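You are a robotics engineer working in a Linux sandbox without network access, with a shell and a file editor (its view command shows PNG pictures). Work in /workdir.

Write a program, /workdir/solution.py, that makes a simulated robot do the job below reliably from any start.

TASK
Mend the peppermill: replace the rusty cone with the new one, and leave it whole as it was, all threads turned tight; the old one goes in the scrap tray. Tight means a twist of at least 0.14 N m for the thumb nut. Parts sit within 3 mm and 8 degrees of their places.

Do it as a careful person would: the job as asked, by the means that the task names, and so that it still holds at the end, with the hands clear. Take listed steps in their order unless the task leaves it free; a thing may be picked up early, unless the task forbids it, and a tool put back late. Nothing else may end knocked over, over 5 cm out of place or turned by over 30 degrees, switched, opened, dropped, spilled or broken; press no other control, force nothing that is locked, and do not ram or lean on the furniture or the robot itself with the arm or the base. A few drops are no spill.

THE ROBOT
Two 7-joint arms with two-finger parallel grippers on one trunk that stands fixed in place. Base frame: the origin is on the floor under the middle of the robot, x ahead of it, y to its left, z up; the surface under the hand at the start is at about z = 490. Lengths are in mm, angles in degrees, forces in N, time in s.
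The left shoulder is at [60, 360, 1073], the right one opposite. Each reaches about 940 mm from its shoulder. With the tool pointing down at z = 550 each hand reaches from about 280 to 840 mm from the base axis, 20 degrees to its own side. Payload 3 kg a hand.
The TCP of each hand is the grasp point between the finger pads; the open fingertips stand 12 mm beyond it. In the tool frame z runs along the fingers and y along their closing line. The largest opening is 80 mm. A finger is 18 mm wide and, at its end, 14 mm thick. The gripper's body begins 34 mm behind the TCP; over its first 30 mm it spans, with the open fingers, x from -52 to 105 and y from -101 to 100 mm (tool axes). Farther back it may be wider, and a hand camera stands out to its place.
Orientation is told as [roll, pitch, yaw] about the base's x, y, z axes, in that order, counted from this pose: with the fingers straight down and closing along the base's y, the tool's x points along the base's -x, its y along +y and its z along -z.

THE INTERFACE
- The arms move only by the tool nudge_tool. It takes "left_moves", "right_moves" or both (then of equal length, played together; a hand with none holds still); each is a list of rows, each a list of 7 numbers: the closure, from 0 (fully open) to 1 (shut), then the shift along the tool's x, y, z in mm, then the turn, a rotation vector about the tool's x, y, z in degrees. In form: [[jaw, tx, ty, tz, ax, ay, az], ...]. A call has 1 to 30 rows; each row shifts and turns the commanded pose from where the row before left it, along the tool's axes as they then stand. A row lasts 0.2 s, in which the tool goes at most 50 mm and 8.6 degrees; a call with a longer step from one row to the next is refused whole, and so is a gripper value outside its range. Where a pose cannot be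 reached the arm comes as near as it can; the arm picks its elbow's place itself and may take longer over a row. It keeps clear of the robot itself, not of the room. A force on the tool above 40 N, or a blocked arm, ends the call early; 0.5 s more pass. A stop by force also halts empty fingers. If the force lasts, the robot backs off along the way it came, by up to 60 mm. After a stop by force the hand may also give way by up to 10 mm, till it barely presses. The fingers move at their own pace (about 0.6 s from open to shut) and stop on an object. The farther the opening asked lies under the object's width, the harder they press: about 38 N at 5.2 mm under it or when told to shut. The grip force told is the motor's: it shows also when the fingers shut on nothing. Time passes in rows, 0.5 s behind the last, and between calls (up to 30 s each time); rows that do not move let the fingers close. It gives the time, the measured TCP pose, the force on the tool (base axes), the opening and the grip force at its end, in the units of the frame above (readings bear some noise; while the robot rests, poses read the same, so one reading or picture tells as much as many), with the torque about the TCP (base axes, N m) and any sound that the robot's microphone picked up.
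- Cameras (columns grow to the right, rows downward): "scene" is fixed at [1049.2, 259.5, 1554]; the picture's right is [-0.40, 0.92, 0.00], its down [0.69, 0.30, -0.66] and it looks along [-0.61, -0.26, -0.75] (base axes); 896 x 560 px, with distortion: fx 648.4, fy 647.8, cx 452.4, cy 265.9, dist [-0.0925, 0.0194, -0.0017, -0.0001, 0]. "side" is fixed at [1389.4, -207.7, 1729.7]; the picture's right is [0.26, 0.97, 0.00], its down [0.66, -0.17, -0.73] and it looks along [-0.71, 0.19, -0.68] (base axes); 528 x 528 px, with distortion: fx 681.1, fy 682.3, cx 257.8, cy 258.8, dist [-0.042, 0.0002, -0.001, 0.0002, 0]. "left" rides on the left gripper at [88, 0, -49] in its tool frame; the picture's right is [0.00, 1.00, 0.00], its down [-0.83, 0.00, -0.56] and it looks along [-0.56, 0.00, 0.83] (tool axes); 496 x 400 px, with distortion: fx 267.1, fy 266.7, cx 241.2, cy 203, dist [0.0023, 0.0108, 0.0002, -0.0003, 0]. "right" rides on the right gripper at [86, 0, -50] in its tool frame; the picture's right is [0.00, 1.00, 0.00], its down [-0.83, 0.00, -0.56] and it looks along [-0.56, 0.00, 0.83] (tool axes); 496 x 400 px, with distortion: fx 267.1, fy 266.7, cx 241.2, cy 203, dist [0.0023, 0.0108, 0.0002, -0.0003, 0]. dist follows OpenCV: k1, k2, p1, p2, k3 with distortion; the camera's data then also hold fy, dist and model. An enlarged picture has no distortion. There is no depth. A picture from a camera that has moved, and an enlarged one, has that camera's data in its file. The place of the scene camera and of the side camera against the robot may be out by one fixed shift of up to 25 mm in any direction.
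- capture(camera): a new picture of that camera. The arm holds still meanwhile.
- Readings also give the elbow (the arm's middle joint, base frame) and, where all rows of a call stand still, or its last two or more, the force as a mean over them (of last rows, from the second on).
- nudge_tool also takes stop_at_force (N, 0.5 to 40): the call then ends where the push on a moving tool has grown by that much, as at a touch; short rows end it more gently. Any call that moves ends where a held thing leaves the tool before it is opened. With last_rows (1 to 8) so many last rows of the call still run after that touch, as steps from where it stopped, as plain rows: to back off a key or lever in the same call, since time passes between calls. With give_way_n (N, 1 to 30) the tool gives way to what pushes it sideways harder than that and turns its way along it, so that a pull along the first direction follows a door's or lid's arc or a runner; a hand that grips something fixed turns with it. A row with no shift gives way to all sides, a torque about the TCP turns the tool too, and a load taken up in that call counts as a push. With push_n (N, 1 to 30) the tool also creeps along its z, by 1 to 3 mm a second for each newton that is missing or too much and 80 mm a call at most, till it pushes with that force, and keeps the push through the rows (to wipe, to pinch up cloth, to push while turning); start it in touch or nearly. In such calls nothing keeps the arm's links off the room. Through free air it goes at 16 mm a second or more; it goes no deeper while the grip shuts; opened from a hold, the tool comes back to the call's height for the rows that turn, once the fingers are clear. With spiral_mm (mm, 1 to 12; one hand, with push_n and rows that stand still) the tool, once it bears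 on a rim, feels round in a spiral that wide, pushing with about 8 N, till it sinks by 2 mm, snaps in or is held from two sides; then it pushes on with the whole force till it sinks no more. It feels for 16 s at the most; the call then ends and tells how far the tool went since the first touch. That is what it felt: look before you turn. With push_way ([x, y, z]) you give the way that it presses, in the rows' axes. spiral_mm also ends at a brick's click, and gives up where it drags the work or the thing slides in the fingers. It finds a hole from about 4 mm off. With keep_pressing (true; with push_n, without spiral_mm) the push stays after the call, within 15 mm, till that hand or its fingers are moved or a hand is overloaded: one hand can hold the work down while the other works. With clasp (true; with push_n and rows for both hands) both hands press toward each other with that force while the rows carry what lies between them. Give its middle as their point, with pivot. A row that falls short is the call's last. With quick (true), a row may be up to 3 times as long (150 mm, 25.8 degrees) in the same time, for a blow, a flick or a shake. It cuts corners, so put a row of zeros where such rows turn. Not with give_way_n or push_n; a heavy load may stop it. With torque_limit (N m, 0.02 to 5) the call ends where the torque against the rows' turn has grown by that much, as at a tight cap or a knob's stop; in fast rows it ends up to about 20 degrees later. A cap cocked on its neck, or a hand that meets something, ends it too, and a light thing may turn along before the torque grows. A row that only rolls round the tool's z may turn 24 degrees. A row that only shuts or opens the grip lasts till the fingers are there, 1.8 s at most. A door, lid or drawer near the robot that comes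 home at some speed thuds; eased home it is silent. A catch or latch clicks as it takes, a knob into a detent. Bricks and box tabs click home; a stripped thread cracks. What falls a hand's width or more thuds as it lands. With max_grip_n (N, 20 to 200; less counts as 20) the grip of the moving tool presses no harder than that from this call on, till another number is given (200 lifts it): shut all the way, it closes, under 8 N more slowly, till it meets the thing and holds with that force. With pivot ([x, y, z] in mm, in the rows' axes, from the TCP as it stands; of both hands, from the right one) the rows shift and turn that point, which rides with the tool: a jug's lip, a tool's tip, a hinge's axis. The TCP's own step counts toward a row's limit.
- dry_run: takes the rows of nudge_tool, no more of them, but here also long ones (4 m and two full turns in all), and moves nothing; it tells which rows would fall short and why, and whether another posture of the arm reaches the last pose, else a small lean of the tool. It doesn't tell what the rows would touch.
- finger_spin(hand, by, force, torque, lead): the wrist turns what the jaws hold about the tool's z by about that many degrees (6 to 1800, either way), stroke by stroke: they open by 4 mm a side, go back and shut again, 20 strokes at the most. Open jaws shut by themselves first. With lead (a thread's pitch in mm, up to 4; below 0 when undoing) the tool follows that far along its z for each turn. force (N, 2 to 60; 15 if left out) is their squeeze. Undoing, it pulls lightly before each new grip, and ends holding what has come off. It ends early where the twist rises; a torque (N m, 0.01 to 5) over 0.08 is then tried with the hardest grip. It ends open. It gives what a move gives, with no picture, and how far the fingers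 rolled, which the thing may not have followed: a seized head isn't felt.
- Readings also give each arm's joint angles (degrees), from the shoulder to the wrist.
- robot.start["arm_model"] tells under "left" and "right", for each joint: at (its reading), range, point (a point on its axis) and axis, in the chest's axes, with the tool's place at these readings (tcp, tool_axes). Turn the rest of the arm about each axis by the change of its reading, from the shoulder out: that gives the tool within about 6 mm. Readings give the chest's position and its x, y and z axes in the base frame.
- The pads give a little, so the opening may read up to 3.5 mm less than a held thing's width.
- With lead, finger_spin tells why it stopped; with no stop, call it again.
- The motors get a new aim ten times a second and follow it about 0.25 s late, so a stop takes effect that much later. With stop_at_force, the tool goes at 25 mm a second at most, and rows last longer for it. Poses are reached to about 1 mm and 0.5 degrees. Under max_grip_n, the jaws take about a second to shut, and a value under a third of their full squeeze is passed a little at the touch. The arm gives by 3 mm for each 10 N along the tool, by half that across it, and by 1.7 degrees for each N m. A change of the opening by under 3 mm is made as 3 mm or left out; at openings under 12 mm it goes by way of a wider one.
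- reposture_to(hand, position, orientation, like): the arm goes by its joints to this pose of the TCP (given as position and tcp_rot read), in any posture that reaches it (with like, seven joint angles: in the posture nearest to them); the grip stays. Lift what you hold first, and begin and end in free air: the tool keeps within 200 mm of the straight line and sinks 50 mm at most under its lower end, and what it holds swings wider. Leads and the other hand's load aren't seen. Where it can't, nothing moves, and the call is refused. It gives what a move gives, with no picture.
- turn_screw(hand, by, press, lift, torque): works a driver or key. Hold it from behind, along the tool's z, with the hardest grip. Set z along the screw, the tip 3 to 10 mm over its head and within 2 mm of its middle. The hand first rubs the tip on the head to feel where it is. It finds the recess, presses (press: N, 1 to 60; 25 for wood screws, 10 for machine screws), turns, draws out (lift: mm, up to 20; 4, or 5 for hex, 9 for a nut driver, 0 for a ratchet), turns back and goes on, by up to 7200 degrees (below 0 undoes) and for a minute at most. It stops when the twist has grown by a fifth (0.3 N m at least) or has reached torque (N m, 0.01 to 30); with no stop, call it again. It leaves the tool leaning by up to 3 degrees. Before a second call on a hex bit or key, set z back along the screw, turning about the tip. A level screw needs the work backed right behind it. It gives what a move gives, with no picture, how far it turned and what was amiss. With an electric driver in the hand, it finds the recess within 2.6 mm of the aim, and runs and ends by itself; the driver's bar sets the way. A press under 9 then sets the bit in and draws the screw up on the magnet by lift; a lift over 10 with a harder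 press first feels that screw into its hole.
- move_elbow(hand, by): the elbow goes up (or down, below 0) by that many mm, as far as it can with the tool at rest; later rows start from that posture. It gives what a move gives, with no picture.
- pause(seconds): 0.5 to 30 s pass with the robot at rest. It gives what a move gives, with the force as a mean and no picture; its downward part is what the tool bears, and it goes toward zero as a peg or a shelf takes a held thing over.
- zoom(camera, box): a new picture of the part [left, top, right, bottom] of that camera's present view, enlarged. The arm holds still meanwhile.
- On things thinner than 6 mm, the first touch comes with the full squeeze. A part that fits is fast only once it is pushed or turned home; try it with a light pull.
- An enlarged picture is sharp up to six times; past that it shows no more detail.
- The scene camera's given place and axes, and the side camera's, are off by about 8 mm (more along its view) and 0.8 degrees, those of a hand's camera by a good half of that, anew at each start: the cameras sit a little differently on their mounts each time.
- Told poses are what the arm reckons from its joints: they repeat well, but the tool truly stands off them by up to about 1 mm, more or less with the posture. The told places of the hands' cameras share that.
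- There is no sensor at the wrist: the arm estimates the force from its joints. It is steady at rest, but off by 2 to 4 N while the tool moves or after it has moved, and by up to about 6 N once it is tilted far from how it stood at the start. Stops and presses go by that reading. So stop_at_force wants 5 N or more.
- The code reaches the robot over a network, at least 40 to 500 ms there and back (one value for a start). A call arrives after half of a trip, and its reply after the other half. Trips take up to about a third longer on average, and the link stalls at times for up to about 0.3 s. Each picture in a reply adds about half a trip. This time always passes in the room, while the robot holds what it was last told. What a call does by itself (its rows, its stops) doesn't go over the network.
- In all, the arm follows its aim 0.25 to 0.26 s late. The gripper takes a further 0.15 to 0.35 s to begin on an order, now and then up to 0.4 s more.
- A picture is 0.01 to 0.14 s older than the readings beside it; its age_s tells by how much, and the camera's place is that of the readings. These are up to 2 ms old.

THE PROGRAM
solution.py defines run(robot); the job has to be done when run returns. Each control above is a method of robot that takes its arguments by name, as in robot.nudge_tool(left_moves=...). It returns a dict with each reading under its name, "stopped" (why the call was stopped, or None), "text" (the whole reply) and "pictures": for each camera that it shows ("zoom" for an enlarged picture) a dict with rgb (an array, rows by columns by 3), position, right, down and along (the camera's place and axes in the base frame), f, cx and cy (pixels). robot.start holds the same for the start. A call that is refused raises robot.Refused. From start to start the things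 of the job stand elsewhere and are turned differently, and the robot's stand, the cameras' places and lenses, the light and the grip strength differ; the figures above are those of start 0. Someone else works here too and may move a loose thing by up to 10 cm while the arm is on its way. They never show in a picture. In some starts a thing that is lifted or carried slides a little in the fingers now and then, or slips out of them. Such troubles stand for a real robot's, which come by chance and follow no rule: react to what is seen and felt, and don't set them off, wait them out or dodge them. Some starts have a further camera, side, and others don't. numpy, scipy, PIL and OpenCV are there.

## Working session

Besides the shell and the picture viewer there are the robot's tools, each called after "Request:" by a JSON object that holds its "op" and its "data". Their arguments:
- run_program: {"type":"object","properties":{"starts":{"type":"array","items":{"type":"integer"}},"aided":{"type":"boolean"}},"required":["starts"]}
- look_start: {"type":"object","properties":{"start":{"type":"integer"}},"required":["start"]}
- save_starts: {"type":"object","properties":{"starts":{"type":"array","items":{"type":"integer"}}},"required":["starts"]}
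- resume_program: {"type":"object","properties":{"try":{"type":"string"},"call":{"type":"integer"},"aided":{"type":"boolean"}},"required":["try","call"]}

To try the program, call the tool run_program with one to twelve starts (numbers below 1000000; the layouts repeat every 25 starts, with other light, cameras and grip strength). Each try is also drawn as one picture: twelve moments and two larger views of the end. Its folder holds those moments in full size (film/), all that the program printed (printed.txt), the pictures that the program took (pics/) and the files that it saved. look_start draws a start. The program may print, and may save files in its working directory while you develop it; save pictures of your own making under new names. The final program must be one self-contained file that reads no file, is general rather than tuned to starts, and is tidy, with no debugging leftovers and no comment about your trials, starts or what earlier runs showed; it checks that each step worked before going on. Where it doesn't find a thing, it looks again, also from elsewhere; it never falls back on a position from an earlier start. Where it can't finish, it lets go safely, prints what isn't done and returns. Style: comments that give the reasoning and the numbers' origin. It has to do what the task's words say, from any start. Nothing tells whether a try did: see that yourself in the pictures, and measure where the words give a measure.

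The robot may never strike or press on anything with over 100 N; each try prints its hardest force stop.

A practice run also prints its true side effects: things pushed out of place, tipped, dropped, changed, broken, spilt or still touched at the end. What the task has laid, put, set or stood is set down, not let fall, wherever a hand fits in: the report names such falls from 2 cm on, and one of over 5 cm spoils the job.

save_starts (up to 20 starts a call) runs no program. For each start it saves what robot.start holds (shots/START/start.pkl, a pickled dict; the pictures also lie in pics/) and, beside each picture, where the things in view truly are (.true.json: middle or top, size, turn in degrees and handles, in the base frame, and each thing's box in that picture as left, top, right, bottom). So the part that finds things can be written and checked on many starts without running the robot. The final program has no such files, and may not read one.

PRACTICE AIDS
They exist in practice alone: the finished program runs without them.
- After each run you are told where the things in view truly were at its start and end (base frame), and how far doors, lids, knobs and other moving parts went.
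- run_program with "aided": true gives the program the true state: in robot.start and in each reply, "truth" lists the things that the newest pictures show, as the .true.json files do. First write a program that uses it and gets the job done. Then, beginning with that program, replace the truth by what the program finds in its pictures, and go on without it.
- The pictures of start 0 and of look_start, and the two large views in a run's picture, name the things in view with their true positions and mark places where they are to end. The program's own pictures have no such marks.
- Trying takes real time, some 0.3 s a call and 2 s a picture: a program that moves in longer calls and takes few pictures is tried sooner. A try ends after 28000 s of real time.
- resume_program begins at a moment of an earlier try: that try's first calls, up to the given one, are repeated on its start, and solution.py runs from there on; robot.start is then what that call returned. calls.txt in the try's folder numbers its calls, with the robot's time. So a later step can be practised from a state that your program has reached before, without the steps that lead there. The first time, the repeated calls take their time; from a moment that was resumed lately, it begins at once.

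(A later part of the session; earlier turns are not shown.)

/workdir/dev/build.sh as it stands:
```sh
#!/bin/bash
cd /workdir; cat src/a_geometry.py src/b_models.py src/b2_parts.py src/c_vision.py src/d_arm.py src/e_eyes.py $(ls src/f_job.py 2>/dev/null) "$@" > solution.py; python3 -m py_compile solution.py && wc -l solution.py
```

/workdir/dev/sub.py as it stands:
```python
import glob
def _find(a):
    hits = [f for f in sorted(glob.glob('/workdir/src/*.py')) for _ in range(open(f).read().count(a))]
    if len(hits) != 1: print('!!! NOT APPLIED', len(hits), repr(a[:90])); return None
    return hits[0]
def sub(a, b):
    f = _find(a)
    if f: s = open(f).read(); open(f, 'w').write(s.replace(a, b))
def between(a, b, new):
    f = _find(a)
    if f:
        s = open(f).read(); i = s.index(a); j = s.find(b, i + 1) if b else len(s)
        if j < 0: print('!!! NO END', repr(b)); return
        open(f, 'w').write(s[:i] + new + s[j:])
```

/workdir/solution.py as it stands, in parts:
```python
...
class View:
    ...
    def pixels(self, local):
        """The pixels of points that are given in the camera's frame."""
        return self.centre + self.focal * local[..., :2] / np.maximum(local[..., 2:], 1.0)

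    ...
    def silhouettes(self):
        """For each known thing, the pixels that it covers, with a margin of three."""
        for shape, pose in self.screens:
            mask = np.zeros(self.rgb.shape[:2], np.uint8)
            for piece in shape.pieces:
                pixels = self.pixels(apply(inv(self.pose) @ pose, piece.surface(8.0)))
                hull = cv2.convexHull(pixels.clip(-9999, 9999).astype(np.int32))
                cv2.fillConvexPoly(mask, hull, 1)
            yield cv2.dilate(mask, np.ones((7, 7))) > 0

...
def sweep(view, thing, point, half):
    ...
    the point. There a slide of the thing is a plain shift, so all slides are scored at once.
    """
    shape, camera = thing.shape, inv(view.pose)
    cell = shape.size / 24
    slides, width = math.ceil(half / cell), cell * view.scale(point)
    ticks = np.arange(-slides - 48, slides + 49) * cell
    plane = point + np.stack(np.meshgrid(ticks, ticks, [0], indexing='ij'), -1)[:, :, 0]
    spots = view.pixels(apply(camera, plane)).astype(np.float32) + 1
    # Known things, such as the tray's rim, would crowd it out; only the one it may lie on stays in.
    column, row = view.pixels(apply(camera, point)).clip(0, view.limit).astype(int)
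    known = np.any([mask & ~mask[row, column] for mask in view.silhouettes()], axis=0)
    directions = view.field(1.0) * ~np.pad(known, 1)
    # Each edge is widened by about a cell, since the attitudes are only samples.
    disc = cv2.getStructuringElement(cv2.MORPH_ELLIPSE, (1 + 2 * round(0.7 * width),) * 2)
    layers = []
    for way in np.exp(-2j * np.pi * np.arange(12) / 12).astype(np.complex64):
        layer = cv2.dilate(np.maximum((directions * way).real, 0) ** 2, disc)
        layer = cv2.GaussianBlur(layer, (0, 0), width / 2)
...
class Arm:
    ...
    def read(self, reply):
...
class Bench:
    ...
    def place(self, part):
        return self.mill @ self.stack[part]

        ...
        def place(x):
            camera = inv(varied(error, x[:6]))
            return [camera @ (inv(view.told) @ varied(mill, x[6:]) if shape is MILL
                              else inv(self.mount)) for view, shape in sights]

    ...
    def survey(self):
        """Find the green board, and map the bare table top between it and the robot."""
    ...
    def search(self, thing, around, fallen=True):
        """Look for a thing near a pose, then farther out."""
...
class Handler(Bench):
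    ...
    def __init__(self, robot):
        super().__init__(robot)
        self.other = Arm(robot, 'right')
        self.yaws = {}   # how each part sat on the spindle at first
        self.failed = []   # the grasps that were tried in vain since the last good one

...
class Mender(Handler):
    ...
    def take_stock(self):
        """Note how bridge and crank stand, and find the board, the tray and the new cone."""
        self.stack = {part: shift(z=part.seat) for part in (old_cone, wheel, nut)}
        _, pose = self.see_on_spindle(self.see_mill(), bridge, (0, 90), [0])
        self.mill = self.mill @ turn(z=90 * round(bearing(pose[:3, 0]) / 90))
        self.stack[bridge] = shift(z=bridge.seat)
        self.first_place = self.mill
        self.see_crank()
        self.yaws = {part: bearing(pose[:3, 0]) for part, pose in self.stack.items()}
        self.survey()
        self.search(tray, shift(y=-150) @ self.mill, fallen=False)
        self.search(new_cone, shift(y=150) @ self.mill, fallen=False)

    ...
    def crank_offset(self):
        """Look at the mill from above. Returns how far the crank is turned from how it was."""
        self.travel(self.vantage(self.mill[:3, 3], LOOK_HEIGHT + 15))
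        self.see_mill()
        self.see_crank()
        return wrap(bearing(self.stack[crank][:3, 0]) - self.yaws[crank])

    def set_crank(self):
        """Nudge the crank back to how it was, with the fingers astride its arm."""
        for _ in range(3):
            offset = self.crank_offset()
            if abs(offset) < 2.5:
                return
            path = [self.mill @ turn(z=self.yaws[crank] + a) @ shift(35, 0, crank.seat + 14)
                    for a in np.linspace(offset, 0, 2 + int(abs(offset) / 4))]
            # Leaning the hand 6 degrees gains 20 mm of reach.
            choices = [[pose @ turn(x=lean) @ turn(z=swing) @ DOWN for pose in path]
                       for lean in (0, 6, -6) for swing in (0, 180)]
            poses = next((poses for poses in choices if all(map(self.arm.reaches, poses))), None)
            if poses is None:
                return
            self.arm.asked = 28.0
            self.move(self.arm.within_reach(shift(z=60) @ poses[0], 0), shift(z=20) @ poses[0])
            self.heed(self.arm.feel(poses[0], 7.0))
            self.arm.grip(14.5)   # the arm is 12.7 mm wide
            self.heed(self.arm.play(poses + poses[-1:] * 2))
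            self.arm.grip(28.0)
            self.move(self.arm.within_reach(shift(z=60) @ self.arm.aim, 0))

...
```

```bash
cd /workdir; cat > /tmp/ed.py <<'E'
exec(open('/workdir/dev/sub.py').read())
sub('''        self.survey()
        self.search(tray,''','''        # Tightening the nut drags the wheel clockwise, so it goes on half its 8 degrees ahead.
        self.yaws[wheel] += 4
        self.survey()
        self.search(tray,''')
sub('''        """For each known thing, the pixels that it covers, with a margin of three."""''','''        """For each known thing, a mask of what it covers, grown by three pixels."""''')
sub('''    # Known things, such as the tray's rim, would crowd it out; only the one it may lie on stays in.
''','''    # Edges of known things, such as the tray's rim, would outscore the thing's own. They are left
    # out, except for a thing that covers the point, since it may lie on or in that one.
''')
sub("# Tightening the nut drags the wheel clockwise, so it goes on half its 8 degrees ahead.","# Tightening the nut drags the wheel clockwise; half of the 8 degrees allowed offsets that.")
E
python3 /tmp/ed.py; dev/build.sh; awk 'length>100{print FNR}' solution.py; sed -n 38,275p solution.py
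```

```text
2100 solution.py
# ---------------------------------------------------------------------------------------- poses

def shift(x=0.0, y=0.0, z=0.0):
    pose = np.eye(4)
    pose[:3, 3] = x, y, z
    return pose


def turn(x=0.0, y=0.0, z=0.0):
    """The pose that turns by this rotation vector."""
    pose = np.eye(4)
    pose[:3, :3] = cv2.Rodrigues(np.radians([x, y, z]))[0]
    return pose


def apply(pose, points):
    return np.asarray(points) @ pose[:3, :3].T + pose[:3, 3]


def varied(pose, change):
    """The pose shifted by change[:3] along its own axes and turned by change[3:] about them."""
    return pose @ shift(*change[:3]) @ turn(*change[3:6])


def wrap(angle, period=360.0):
    return (angle + period / 2) % period - period / 2


def bearing(vector):
    return math.degrees(math.atan2(vector[1], vector[0]))


def tilt(pose):
    return math.degrees(math.acos(np.clip(pose[2, 2], -1, 1)))


def apart(a, b):
    """The level distance between two poses."""
    return float(np.linalg.norm(a[:2, 3] - b[:2, 3]))


def alike(a, b):
    """Whether two poses lie within 10 mm and about 17 degrees of each other."""
    return np.linalg.norm((a - b)[:3, 3]) < 10 and abs(a - b)[:3, :3].max() < 0.3


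inv = np.linalg.inv


# --------------------------------------------------------------------------------------- shapes

def segment(a, b, step):
    """Points and directions along a straight edge."""
    count = max(1, round(np.linalg.norm(b - a) / step))
    return a + (np.arange(count)[:, None] + 0.5) / count * (b - a), np.tile(b - a, (count, 1))


class Lathe:
    """A turned body. Its profile lists (radius, height) upward; rings are its sharp edges."""

    def __init__(self, profile, rings, bore=-99.0, at=(0.0, 0.0), outline=True):
        self.radii, self.heights = np.array(profile, float).T
        self.bores = np.broadcast_to(bore, len(profile))
        self.rings, self.outline = rings, outline
        self.at = np.array([*at, 0.0])

    def gap(self, points):
        """Roughly the distance of points from the body; below zero inside it."""
        x, y, z = np.moveaxis(points - self.at, -1, 0)
        r = np.hypot(x, y)
        return np.maximum.reduce([r - np.interp(z, self.heights, self.radii),
                                  np.interp(z, self.heights, self.bores) - r,
                                  self.heights[0] - z, z - self.heights[-1]])

    def _arc(self, radius, height, a):
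        return (self.at + np.c_[radius * np.cos(a), radius * np.sin(a), 0 * a + height],
                np.c_[-np.sin(a), np.cos(a), 0 * a])

    def _circle(self, radius, height, step):
        count = max(8, int(2 * np.pi * radius / step))
        return self._arc(radius, height, np.linspace(0, 2 * np.pi, count, endpoint=False))

    def surface(self, step):
        count = 2 + int((self.heights[-1] - self.heights[0]) / step)
        heights = np.linspace(self.heights[0], self.heights[-1], count)
        return np.vstack([self._circle(np.interp(z, self.heights, self.radii), z, step)[0]
                          for z in heights])

    def edges(self, eye, step):
        """Points and directions of the rings, and of the outline as seen from the eye."""
        found = [self._circle(radius, height, step) for radius, height in self.rings]
        if not self.outline:
            return found
        x, y, z = eye - self.at
        toward, slopes = math.atan2(y, x), np.diff(self.radii) / np.diff(self.heights)
        # The line of sight grazes each face of the profile this far round from the eye's side.
        grazes = np.arccos(np.clip((self.radii[1:] + slopes * (z - self.heights[1:]))
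                                   / max(math.hypot(x, y), 1e-6), -1, 1))
        for k, side in itertools.product(range(len(slopes)), (-1, 1)):
            ends = np.c_[self.radii, self.heights][k:k + 2]
            if 0 < grazes[k] < np.pi:
                a = toward + side * grazes[k]
                found.append(segment(*(self.at + [r * np.cos(a), r * np.sin(a), h]
                                       for r, h in ends), step))
            # From one face to the next, the outline runs along the corner between them.
            radius, height = ends[0]
            if k and slopes[k] < slopes[k - 1] and (radius, height) not in self.rings:
                a = np.arange(*sorted(grazes[k - 1:k + 1]), step / radius)
                found.append(self._arc(radius, height, toward + side * a))
        return found


class Block:
    """A box between two corners; lines lists its sharp edges as pairs of end points."""

    def __init__(self, low, high, lines=()):
        self.low, self.high = np.minimum(low, high), np.maximum(low, high)
        self.lines = np.array(lines, float)

    def gap(self, points):
        return np.maximum(self.low - points, points - self.high).max(axis=-1)

    def surface(self, step):
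        ticks = [np.linspace(a, b, 2 + int((b - a) / step)) for a, b in zip(self.low, self.high)]
        points = np.stack(np.meshgrid(*ticks), -1).reshape(-1, 3)
        return points[self.gap(points) > -1e-6]

    def edges(self, eye, step):
        return [segment(a, b, step) for a, b in self.lines]


class Shape:
    """A thing as a set of pieces; step is the spacing of the points taken along its edges."""

    def __init__(self, step, *pieces):
        self.step, self.pieces = step, pieces
        self.round = len(pieces) == 1
        self.points = np.vstack([piece.surface(min(4 * step, 8.0)) for piece in pieces])
        self.middle = (self.points.min(axis=0) + self.points.max(axis=0)) / 2
        self.size = float(np.linalg.norm(self.points - self.middle, axis=1).max())

    def gap(self, points):
        return np.min([piece.gap(points) for piece in self.pieces], axis=0)

    def hides(self, points, eye):
        """Which points the shape hides from the eye, all in the shape's own frame."""
        rays = eye - points
        length = np.linalg.norm(rays, axis=1, keepdims=True)
        rays = rays / length
        # Each ray is probed inside the shape's bounding ball, most finely near its start.
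        nearest = ((self.middle - points) * rays).sum(axis=1, keepdims=True)
        first = np.clip(nearest - self.size, 0.4, length)
        last = np.clip(nearest + self.size, 0.4, length)
        t = first + (last - first) * np.linspace(0, 1, 24) ** 1.5
        return (self.gap(points[:, None] + t[..., None] * rays[:, None]) < -0.2).any(axis=1)

    def edges(self, eye, coarse=1.0):
        """Points and directions of the edges that can be seen from the eye."""
        found = [e for piece in self.pieces for e in piece.edges(eye, self.step * coarse)]
        points, directions = (np.vstack(column) for column in zip(*found))
        seen = ~self.hides(points, eye)
        return points[seen], directions[seen]


def rails(x0, x1, half, z):
    """The two long edges of a bar along x."""
    return [[(x0, y, z), (x1, y, z)] for y in (-half, half)]


def frame(half_x, half_y, z, corner):
    """The four sides of a rectangle, short of its rounded corners."""
    return (rails(corner - half_x, half_x - corner, half_y, z)
            + [[(x, corner - half_y, z), (x, half_y - corner, z)] for x in (-half_x, half_x)])


# Sizes are measured on the things themselves, in enlarged pictures from several sides. Each
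# frame has its origin on the axis at the thing's foot, z upward and x along the bar or arm.
RIM, SPINDLE_TIP, BOARD_THICKNESS, TRAY_FLOOR = 118.0, 164.0, 14.0, 4.0
HOPPER_RADIUS, KNOB = 52.0, 80.0
MILL = Shape(
    3.0,
    Block((-64, -64, 0), (64, 64, 85), frame(64, 64, 85, 8)),
    Block((-7, -74, 10), (7, 74, 40)),   # the drawer's knob, on whichever side it is
    Lathe([(22, 85), (40, 98), (52, 114), (52, RIM)], [(52, RIM), (46, RIM)],
          bore=(20, 32, 43, 46), outline=False),
    *(Block((x * 44, y * 12, RIM), (x * 54, y * 18, RIM + 6))   # the lugs beside the bridge
      for x in (-1, 1) for y in (-1, 1)),
    Lathe([(4, 85), (4, SPINDLE_TIP)], [], outline=False))
# The tray's edges are its rim's outer one and the line where its wall rounds off into the foot.
# The rim's inner edge is white on white and often faint, so only a third of it is counted.
TRAY = Shape(
    3.0,
    Block((-45, -55, 0), (45, 55, TRAY_FLOOR),
          frame(45.3, 55.2, 21.8, 10) + frame(45.3, 55.2, 7, 10) + frame(41.6, 51.6, 21.8, 33)),
    *(Block((s * 41.6, -55, 0), (s * 45.3, 55, 21.8)) for s in (-1, 1)),
    *(Block((-45, s * 51.6, 0), (45, s * 55.2, 21.8)) for s in (-1, 1)))
CONE = Shape(
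    0.8,
    Lathe([(16.7, 0), (16.7, 4), (8.2, 24.1), (7.5, 24.5), (7.5, 42.9), (6.5, 44)],
          [(16.7, 0), (8.2, 24.1), (7.5, 42.9), (6.5, 44), (4.3, 44)], bore=4.3))
BRIDGE = Shape(
    1.0,
    Lathe([(14.5, 0), (14.5, 12.2), (14, 13)],
          [(14.5, 0.2), (14.5, 12.2), (14, 13), (9, 13), (8.2, 11.6), (8.2, 0)], bore=8.2),
    *(Block((s * 9, -10.9, 0), (s * 56, 10.9, 6),
            [line for z in (0.2, 6) for line in rails(s * 9, s * 52, 10.9, z)]
            + [[(s * 56, -7, z), (s * 56, 7, z)] for z in (0.2, 6)]) for s in (-1, 1)))
WHEEL = Shape(
    1.0,
    Lathe([(18, 0), (18, 9.3), (17.4, 10)],
          [(18, 0.5), (18, 9.3), (17.4, 10), (5.15, 10), (4.35, 9.15), (4.7, 0)], bore=4.35))
CRANK = Shape(
    1.0,
    Lathe([(11.9, 0), (11.9, 13.2), (11.4, 14)],
          [(11.9, 0.4), (11.9, 13.2), (11.4, 14), (5.05, 14), (4.3, 13.15), (4.6, 0)], bore=4.3),
    Block((12, -6.1, 4.0), (87, 6.1, 7.2), rails(12, 86, 6.1, 4.0) + rails(12, 86, 6.1, 7.2)),
    Lathe([(4.5, 7.2), (6.5, 14), (11.5, 26.9), (10.8, 34.9), (4.8, 39.9)],
          [(10.8, 34.9), (4.8, 39.9)], at=(KNOB, 0)))
NUT = Shape(
    0.7,
    Lathe([(13.6, 0), (13.6, 14.5), (13.4, 15.5), (10.8, 18.5), (8.8, 20.4), (5.5, 21.7),
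           (2, 22.3)], [(5.1, 0), (13.45, 1.1), (13.4, 15.5)]))

PADS_OFF = 0.37   # the pads' middle plane lies this far along the tool's y


def fingers(opening):
    """The dark finger pads in the tool frame, with the edges that the hand camera sees."""
    pads = []
    for side in (-1, 1):
        inner, outer = (PADS_OFF + side * (opening / 2 + d) for d in (0.0, 9.3))
        first, last = inner + side * 2, outer - side * 2
        pads.append(Block((-9, inner, -5.85), (9, outer, 9), [
            [(9, first, 9), (9, last, 9)], [(9, first, -5.85), (9, last, -5.85)],
            [(-9, first, -5.85), (-9, last, -5.85)], [(9, outer, -5), (9, outer, 8)]]))
    return Shape(0.5, *pads)
```

Request:
{"op": "run_program", "data": {"starts": [2064,2065,2066,2067,2068,2069,2070,2071,2072,2073,2074,2075]}}

```text
start 2064: the program ran to its end; ended at 665 s after 383 calls; force stops 0; side effects: none; picture: runs/062_start2064/film.png
truly, at the start (base frame, mm): peppermill middle [688.0, -26.0, 866.0], turned -76.0 degrees; new cone middle [727.0, 105.0, 806.0], turned -108.0 degrees; mill bridge middle [693.0, -25.0, 908.0], turned -76.0 degrees; setting wheel middle [693.0, -25.0, 921.0], turned -76.0 degrees; mill crank middle [702.0, -64.0, 946.0], turned -76.0 degrees; thumb nut middle [693.0, -25.0, 951.0], turned -76.0 degrees; rusty cone middle [693.0, -25.0, 894.0], turned -76.0 degrees; scrap tray top [676.0, -188.0, 788.0], turned -85.0 degrees; scrap tray middle [676.0, -188.0, 795.0], turned -85.0 degrees
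truly, at the end (base frame, mm): peppermill middle [688.0, -26.0, 866.0], turned -77.0 degrees; new cone middle [693.0, -25.0, 894.0], turned -110.0 degrees; mill bridge middle [693.0, -24.0, 908.0], turned -78.0 degrees; setting wheel middle [693.0, -25.0, 921.0], turned -69.0 degrees; mill crank middle [700.0, -64.0, 945.0], turned -80.0 degrees; thumb nut middle [693.0, -25.0, 951.0], turned -65.0 degrees; rusty cone middle [649.0, -174.0, 810.0], turned -76.0 degrees; scrap tray top [676.0, -188.0, 788.0], turned -85.0 degrees
Trying again: the bridge slipped out of the fingers.
The thumb nut bears a twist of 0.35 N m.
The thumb nut bears a twist of 0.39 N m.
The mill is mended.

start 2065: the program ran to its end; ended at 673 s after 355 calls; force stops 0; side effects: none; picture: runs/062_start2065/film.png
truly, at the start (base frame, mm): peppermill middle [763.0, 18.0, 866.0], turned -96.0 degrees; new cone middle [775.0, 235.0, 806.0], turned 145.0 degrees; mill bridge middle [767.0, 18.0, 908.0], turned -96.0 degrees; setting wheel middle [767.0, 18.0, 921.0], turned -96.0 degrees; mill crank middle [763.0, -22.0, 945.0], turned -96.0 degrees; thumb nut middle [767.0, 18.0, 951.0], turned -96.0 degrees; rusty cone middle [767.0, 18.0, 894.0], turned -96.0 degrees; scrap tray top [730.0, -113.0, 788.0], turned -91.0 degrees; scrap tray middle [730.0, -113.0, 795.0], turned -91.0 degrees
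truly, at the end (base frame, mm): peppermill middle [762.0, 20.0, 866.0], turned -99.0 degrees; new cone middle [767.0, 19.0, 894.0], turned 142.0 degrees; mill bridge middle [767.0, 20.0, 908.0], turned -99.0 degrees; setting wheel middle [767.0, 19.0, 921.0], turned -95.0 degrees; mill crank middle [758.0, -21.0, 945.0], turned -102.0 degrees; thumb nut middle [767.0, 19.0, 951.0], turned -133.0 degrees; rusty cone middle [706.0, -98.0, 810.0], turned 44.0 degrees; scrap tray top [730.0, -113.0, 788.0], turned -91.0 degrees
The thumb nut bears a twist of 0.20 N m.
The mill is mended.

start 2066: the program ran to its end; ended at 642 s after 364 calls; force stops 0; side effects: none; picture: runs/062_start2066/film.png
truly, at the start (base frame, mm): peppermill middle [652.0, 98.0, 866.0], turned -69.0 degrees; new cone middle [701.0, 288.0, 806.0], turned -97.0 degrees; mill bridge middle [656.0, 100.0, 908.0], turned -69.0 degrees; setting wheel middle [656.0, 100.0, 921.0], turned -69.0 degrees; mill crank middle [670.0, 62.0, 946.0], turned -69.0 degrees; thumb nut middle [656.0, 100.0, 951.0], turned -69.0 degrees; rusty cone middle [656.0, 100.0, 894.0], turned -69.0 degrees; scrap tray top [625.0, -78.0, 788.0], turned -90.0 degrees; green work board middle [700.0, 80.0, 777.0], turned -90.0 degrees; scrap tray middle [625.0, -78.0, 795.0], turned -90.0 degrees
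truly, at the end (base frame, mm): peppermill middle [651.0, 99.0, 866.0], turned -69.0 degrees; new cone middle [655.0, 101.0, 894.0], turned -98.0 degrees; mill bridge middle [655.0, 101.0, 908.0], turned -70.0 degrees; setting wheel middle [655.0, 100.0, 921.0], turned -66.0 degrees; mill crank middle [668.0, 62.0, 945.0], turned -71.0 degrees; thumb nut middle [655.0, 100.0, 951.0], turned -89.0 degrees; rusty cone middle [625.0, -78.0, 810.0], turned -69.0 degrees; scrap tray top [625.0, -78.0, 788.0], turned -90.0 degrees; green work board middle [700.0, 80.0, 777.0], turned -90.0 degrees
The thumb nut bears a twist of 0.24 N m.
The thumb nut bears a twist of 0.18 N m.
The mill is mended.

start 2067: the program ran to its end; ended at 686 s after 330 calls; force stops 0; side effects: none; picture: runs/062_start2067/film.png
truly, at the start (base frame, mm): peppermill middle [678.0, 96.0, 866.0], turned -93.0 degrees; new cone middle [694.0, 280.0, 806.0], turned 80.0 degrees; mill bridge middle [682.0, 96.0, 908.0], turned -93.0 degrees; setting wheel middle [682.0, 96.0, 921.0], turned -93.0 degrees; mill crank middle [680.0, 55.0, 946.0], turned -93.0 degrees; thumb nut middle [682.0, 96.0, 951.0], turned -93.0 degrees; rusty cone middle [682.0, 96.0, 894.0], turned -93.0 degrees; scrap tray top [625.0, -55.0, 788.0], turned -88.0 degrees; scrap tray middle [625.0, -55.0, 795.0], turned -88.0 degrees
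truly, at the end (base frame, mm): peppermill middle [678.0, 97.0, 866.0], turned -94.0 degrees; new cone middle [683.0, 97.0, 894.0], turned 79.0 degrees; mill bridge middle [683.0, 97.0, 908.0], turned -94.0 degrees; setting wheel middle [683.0, 96.0, 921.0], turned -91.0 degrees; mill crank middle [679.0, 56.0, 945.0], turned -97.0 degrees; thumb nut middle [683.0, 96.0, 951.0], turned -116.0 degrees; rusty cone middle [625.0, -55.0, 810.0], turned -73.0 degrees; scrap tray top [625.0, -55.0, 788.0], turned -88.0 degrees
truly, parts that move: white mailer left front ear turns from 90 (shut) to 0 (open) degrees: -0 at the start, -0 to -0 on the way, -0 at the end
The thumb nut bears a twist of 0.22 N m.
The mill is mended.

start 2068: the program ran to its end; ended at 785 s after 411 calls; force stops 0; side effects: none; picture: runs/062_start2068/film.png
truly, at the start (base frame, mm): peppermill middle [738.0, 91.0, 866.0], turned -111.0 degrees; new cone middle [723.0, 258.0, 806.0], turned 45.0 degrees; mill bridge middle [743.0, 90.0, 908.0], turned -111.0 degrees; setting wheel middle [743.0, 90.0, 921.0], turned -111.0 degrees; mill crank middle [728.0, 52.0, 946.0], turned -111.0 degrees; thumb nut middle [743.0, 90.0, 951.0], turned -111.0 degrees; rusty cone middle [743.0, 90.0, 894.0], turned -111.0 degrees; scrap tray top [681.0, -86.0, 788.0], turned -91.0 degrees; scrap tray middle [681.0, -86.0, 795.0], turned -91.0 degrees; green work board middle [759.0, 71.0, 777.0], turned -91.0 degrees
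truly, at the end (base frame, mm): peppermill middle [737.0, 91.0, 866.0], turned -111.0 degrees; new cone middle [741.0, 89.0, 894.0], turned 44.0 degrees; mill bridge middle [741.0, 88.0, 908.0], turned -111.0 degrees; setting wheel middle [741.0, 89.0, 921.0], turned -109.0 degrees; mill crank middle [726.0, 52.0, 945.0], turned -113.0 degrees; thumb nut middle [741.0, 89.0, 951.0], turned -117.0 degrees; rusty cone middle [681.0, -86.0, 810.0], turned -114.0 degrees; scrap tray top [681.0, -86.0, 788.0], turned -91.0 degrees; green work board middle [759.0, 71.0, 777.0], turned -91.0 degrees
truly, parts that move: white mailer left front ear turns from 90 (shut) to 0 (open) degrees: -0 at the start, -0 to -0 on the way, -0 at the end
Trying again: the bridge slipped out of the fingers.
Trying again: the bridge slipped out of the fingers.
Trying again: the bridge did not go down to its seat.
The thumb nut bears a twist of 0.33 N m.
The thumb nut bears a twist of 0.27 N m.
The mill is mended.

start 2069: the program ran to its end; ended at 596 s after 340 calls; force stops 0; side effects: none; picture: runs/062_start2069/film.png
truly, at the start (base frame, mm): peppermill middle [715.0, 42.0, 866.0], turned -79.0 degrees; new cone middle [719.0, 216.0, 806.0], turned -85.0 degrees; mill bridge middle [720.0, 43.0, 908.0], turned -79.0 degrees; setting wheel middle [720.0, 43.0, 921.0], turned -79.0 degrees; mill crank middle [727.0, 4.0, 946.0], turned -79.0 degrees; thumb nut middle [720.0, 43.0, 951.0], turned -79.0 degrees; rusty cone middle [720.0, 43.0, 894.0], turned -79.0 degrees; scrap tray top [700.0, -122.0, 788.0], turned -80.0 degrees; scrap tray middle [700.0, -122.0, 795.0], turned -80.0 degrees
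truly, at the end (base frame, mm): peppermill middle [716.0, 43.0, 866.0], turned -80.0 degrees; new cone middle [720.0, 44.0, 894.0], turned -87.0 degrees; mill bridge middle [720.0, 44.0, 908.0], turned -80.0 degrees; setting wheel middle [720.0, 44.0, 921.0], turned -77.0 degrees; mill crank middle [725.0, 4.0, 945.0], turned -83.0 degrees; thumb nut middle [720.0, 44.0, 951.0], turned -80.0 degrees; rusty cone middle [675.0, -127.0, 810.0], turned -55.0 degrees; scrap tray top [700.0, -122.0, 788.0], turned -80.0 degrees
The thumb nut bears a twist of 0.20 N m.
The mill is mended.

start 2070: the program ran to its end; ended at 681 s after 424 calls; force stops 0; side effects: none; picture: runs/062_start2070/film.png
truly, at the start (base frame, mm): peppermill middle [708.0, 14.0, 866.0], turned -93.0 degrees; new cone middle [737.0, 152.0, 806.0], turned 88.0 degrees; mill bridge middle [712.0, 13.0, 908.0], turned -93.0 degrees; setting wheel middle [712.0, 13.0, 921.0], turned -93.0 degrees; mill crank middle [710.0, -27.0, 946.0], turned -93.0 degrees; thumb nut middle [712.0, 13.0, 951.0], turned -93.0 degrees; rusty cone middle [712.0, 14.0, 894.0], turned -93.0 degrees; scrap tray top [675.0, -178.0, 788.0], turned -90.0 degrees; scrap tray middle [675.0, -178.0, 795.0], turned -90.0 degrees
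truly, at the end (base frame, mm): peppermill middle [707.0, 14.0, 866.0], turned -93.0 degrees; new cone middle [712.0, 14.0, 894.0], turned 87.0 degrees; mill bridge middle [712.0, 14.0, 908.0], turned -93.0 degrees; setting wheel middle [712.0, 14.0, 921.0], turned -90.0 degrees; mill crank middle [708.0, -26.0, 945.0], turned -95.0 degrees; thumb nut middle [712.0, 14.0, 951.0], turned -124.0 degrees; rusty cone middle [650.0, -178.0, 810.0], turned -132.0 degrees; scrap tray top [675.0, -178.0, 788.0], turned -90.0 degrees
truly, parts that move: white mailer front wall turns from 90 (shut) to 0 (open) degrees: 0 at the start, 0 to 0 on the way, 0 at the end; white mailer right front ear turns from 90 (shut) to 0 (open) degrees: -0 at the start, -0 to -0 on the way, -0 at the end
Trying again: the setting wheel slipped out of the fingers.
Trying again: the bridge did not go down to its seat.
The thumb nut bears a twist of 0.30 N m.
The thumb nut bears a twist of 0.31 N m.
The mill is mended.

start 2071: the program ran to its end; ended at 680 s after 330 calls; force stops 0; side effects: none; picture: runs/062_start2071/film.png
truly, at the start (base frame, mm): peppermill middle [717.0, 37.0, 866.0], turned -78.0 degrees; new cone middle [724.0, 183.0, 806.0], turned -92.0 degrees; mill bridge middle [721.0, 38.0, 908.0], turned -78.0 degrees; setting wheel middle [721.0, 38.0, 921.0], turned -78.0 degrees; mill crank middle [730.0, -1.0, 946.0], turned -78.0 degrees; thumb nut middle [721.0, 38.0, 951.0], turned -78.0 degrees; rusty cone middle [721.0, 38.0, 894.0], turned -78.0 degrees; scrap tray top [678.0, -123.0, 788.0], turned -92.0 degrees
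truly, at the end (base frame, mm): peppermill middle [717.0, 36.0, 866.0], turned -79.0 degrees; new cone middle [721.0, 37.0, 894.0], turned -92.0 degrees; mill bridge middle [720.0, 38.0, 908.0], turned -79.0 degrees; setting wheel middle [721.0, 37.0, 921.0], turned -86.0 degrees; mill crank middle [727.0, -3.0, 945.0], turned -82.0 degrees; thumb nut middle [721.0, 37.0, 951.0], turned -108.0 degrees; rusty cone middle [679.0, -123.0, 810.0], turned -78.0 degrees; scrap tray top [678.0, -123.0, 788.0], turned -92.0 degrees
The thumb nut bears a twist of 0.24 N m.
The mill is mended.

start 2072: the program ran to its end; ended at 738 s after 344 calls; force stops 0; side effects: none; picture: runs/062_start2072/film.png
truly, at the start (base frame, mm): peppermill middle [770.0, 148.0, 866.0], turned -83.0 degrees; new cone middle [770.0, 343.0, 806.0], turned -66.0 degrees; mill bridge middle [775.0, 149.0, 908.0], turned -83.0 degrees; setting wheel middle [775.0, 149.0, 921.0], turned -83.0 degrees; mill crank middle [779.0, 108.0, 946.0], turned -83.0 degrees; thumb nut middle [775.0, 149.0, 951.0], turned -83.0 degrees; rusty cone middle [775.0, 149.0, 894.0], turned -83.0 degrees; scrap tray top [725.0, -28.0, 788.0], turned -90.0 degrees; scrap tray middle [725.0, -28.0, 795.0], turned -90.0 degrees
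truly, at the end (base frame, mm): peppermill middle [770.0, 148.0, 866.0], turned -85.0 degrees; new cone middle [775.0, 149.0, 894.0], turned -68.0 degrees; mill bridge middle [775.0, 150.0, 908.0], turned -85.0 degrees; setting wheel middle [775.0, 149.0, 921.0], turned -82.0 degrees; mill crank middle [776.0, 109.0, 945.0], turned -89.0 degrees; thumb nut middle [775.0, 149.0, 951.0], turned -127.0 degrees; rusty cone middle [725.0, -28.0, 810.0], turned -83.0 degrees; scrap tray top [725.0, -28.0, 788.0], turned -90.0 degrees
truly, parts that move: white mailer back wall turns from 90 (shut) to 0 (open) degrees: -0 at the start, -0 to -0 on the way, -0 at the end
The thumb nut bears a twist of 0.27 N m.
The mill is mended.

start 2073: the program ran to its end; ended at 625 s after 332 calls; force stops 0; side effects: none; picture: runs/062_start2073/film.png
truly, at the start (base frame, mm): peppermill middle [792.0, 77.0, 866.0], turned -132.0 degrees; new cone middle [771.0, 257.0, 806.0], turned 117.0 degrees; mill bridge middle [796.0, 74.0, 908.0], turned -132.0 degrees; setting wheel middle [796.0, 74.0, 921.0], turned -132.0 degrees; mill crank middle [769.0, 44.0, 946.0], turned -132.0 degrees; thumb nut middle [796.0, 74.0, 951.0], turned -132.0 degrees; rusty cone middle [796.0, 74.0, 894.0], turned -132.0 degrees; scrap tray top [728.0, -101.0, 788.0], turned -92.0 degrees; scrap tray middle [728.0, -101.0, 795.0], turned -92.0 degrees
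truly, at the end (base frame, mm): peppermill middle [791.0, 77.0, 866.0], turned -132.0 degrees; new cone middle [795.0, 74.0, 894.0], turned 116.0 degrees; mill bridge middle [795.0, 74.0, 908.0], turned -132.0 degrees; setting wheel middle [795.0, 74.0, 921.0], turned -131.0 degrees; mill crank middle [766.0, 46.0, 945.0], turned -136.0 degrees; thumb nut middle [795.0, 74.0, 951.0], turned -153.0 degrees; rusty cone middle [704.0, -100.0, 810.0], turned -132.0 degrees; scrap tray top [728.0, -101.0, 788.0], turned -92.0 degrees
The thumb nut bears a twist of 0.18 N m.
The mill is mended.

start 2074: the program ran to its end; ended at 565 s after 323 calls; force stops 0; side effects: none; picture: runs/062_start2074/film.png
truly, at the start (base frame, mm): peppermill middle [683.0, 17.0, 866.0], turned -101.0 degrees; new cone middle [760.0, 144.0, 806.0], turned -74.0 degrees; mill bridge middle [688.0, 16.0, 908.0], turned -101.0 degrees; setting wheel middle [688.0, 16.0, 921.0], turned -101.0 degrees; mill crank middle [680.0, -23.0, 946.0], turned -101.0 degrees; thumb nut middle [688.0, 16.0, 951.0], turned -101.0 degrees; rusty cone middle [688.0, 16.0, 894.0], turned -101.0 degrees; scrap tray top [677.0, -154.0, 788.0], turned -75.0 degrees; scrap tray middle [677.0, -154.0, 795.0], turned -75.0 degrees
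truly, at the end (base frame, mm): peppermill middle [683.0, 17.0, 866.0], turned -101.0 degrees; new cone middle [687.0, 16.0, 894.0], turned -76.0 degrees; mill bridge middle [687.0, 17.0, 908.0], turned -101.0 degrees; setting wheel middle [688.0, 16.0, 921.0], turned -101.0 degrees; mill crank middle [677.0, -23.0, 945.0], turned -105.0 degrees; thumb nut middle [688.0, 16.0, 951.0], turned -117.0 degrees; rusty cone middle [652.0, -161.0, 810.0], turned -103.0 degrees; scrap tray top [677.0, -154.0, 788.0], turned -75.0 degrees
The thumb nut bears a twist of 0.32 N m.
The mill is mended.

start 2075: the program ran to its end; ended at 601 s after 347 calls; force stops 0; side effects: none; picture: runs/062_start2075/film.png
truly, at the start (base frame, mm): peppermill middle [718.0, 46.0, 866.0], turned -69.0 degrees; new cone middle [739.0, 168.0, 806.0], turned -175.0 degrees; mill bridge middle [722.0, 48.0, 908.0], turned -69.0 degrees; setting wheel middle [722.0, 48.0, 921.0], turned -69.0 degrees; mill crank middle [736.0, 10.0, 946.0], turned -69.0 degrees; thumb nut middle [722.0, 48.0, 951.0], turned -69.0 degrees; rusty cone middle [722.0, 48.0, 894.0], turned -69.0 degrees; scrap tray top [683.0, -125.0, 788.0], turned -89.0 degrees; scrap tray middle [683.0, -125.0, 795.0], turned -89.0 degrees
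truly, at the end (base frame, mm): peppermill middle [717.0, 46.0, 866.0], turned -69.0 degrees; new cone middle [722.0, 47.0, 894.0], turned -176.0 degrees; mill bridge middle [722.0, 48.0, 908.0], turned -69.0 degrees; setting wheel middle [722.0, 48.0, 921.0], turned -66.0 degrees; mill crank middle [734.0, 10.0, 945.0], turned -71.0 degrees; thumb nut middle [721.0, 48.0, 951.0], turned -93.0 degrees; rusty cone middle [682.0, -125.0, 810.0], turned -69.0 degrees; scrap tray top [683.0, -125.0, 788.0], turned -89.0 degrees
The thumb nut bears a twist of 0.27 N m.
The mill is mended.
```

```bash
cd /workdir; cp solution.py dev/fallback_062.py; cat > /tmp/ed.py <<'E'
exec(open('/workdir/dev/sub.py').read())
between('''        # Tightening the nut drags the wheel clockwise''','''        self.survey()''','''        for part in wheel, crank:   # the nut drags them about 3 degrees clockwise as it seats
            self.yaws[part] += 3
''')
sub("        self.yaws = {}   # how each part sat on the spindle at first","        self.yaws = {}   # how each part is to be turned when it goes back on the spindle")
sub("Returns how far the crank is turned from how it was.","Returns how far the crank is turned from its place.")
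sub("Nudge the crank back to how it was, with","Nudge the crank back to its place, with")
E
python3 /tmp/ed.py; dev/build.sh; awk 'length>100{print FNR}' solution.py; diff dev/fallback_062.py solution.py
```

```text
2100 solution.py
1314c1314
<         self.yaws = {}   # how each part sat on the spindle at first
---
>         self.yaws = {}   # how each part is to be turned when it goes back on the spindle
1770,1771c1770,1771
<         # Tightening the nut drags the wheel clockwise; half of the 8 degrees allowed offsets that.
<         self.yaws[wheel] += 4
---
>         for part in wheel, crank:   # the nut drags them about 3 degrees clockwise as it seats
>             self.yaws[part] += 3
2032c2032
<         """Look at the mill from above. Returns how far the crank is turned from how it was."""
---
>         """Look at the mill from above. Returns how far the crank is turned from its place."""
2039c2039
<         """Nudge the crank back to how it was, with the fingers astride its arm."""
---
>         """Nudge the crank back to its place, with the fingers astride its arm."""
```

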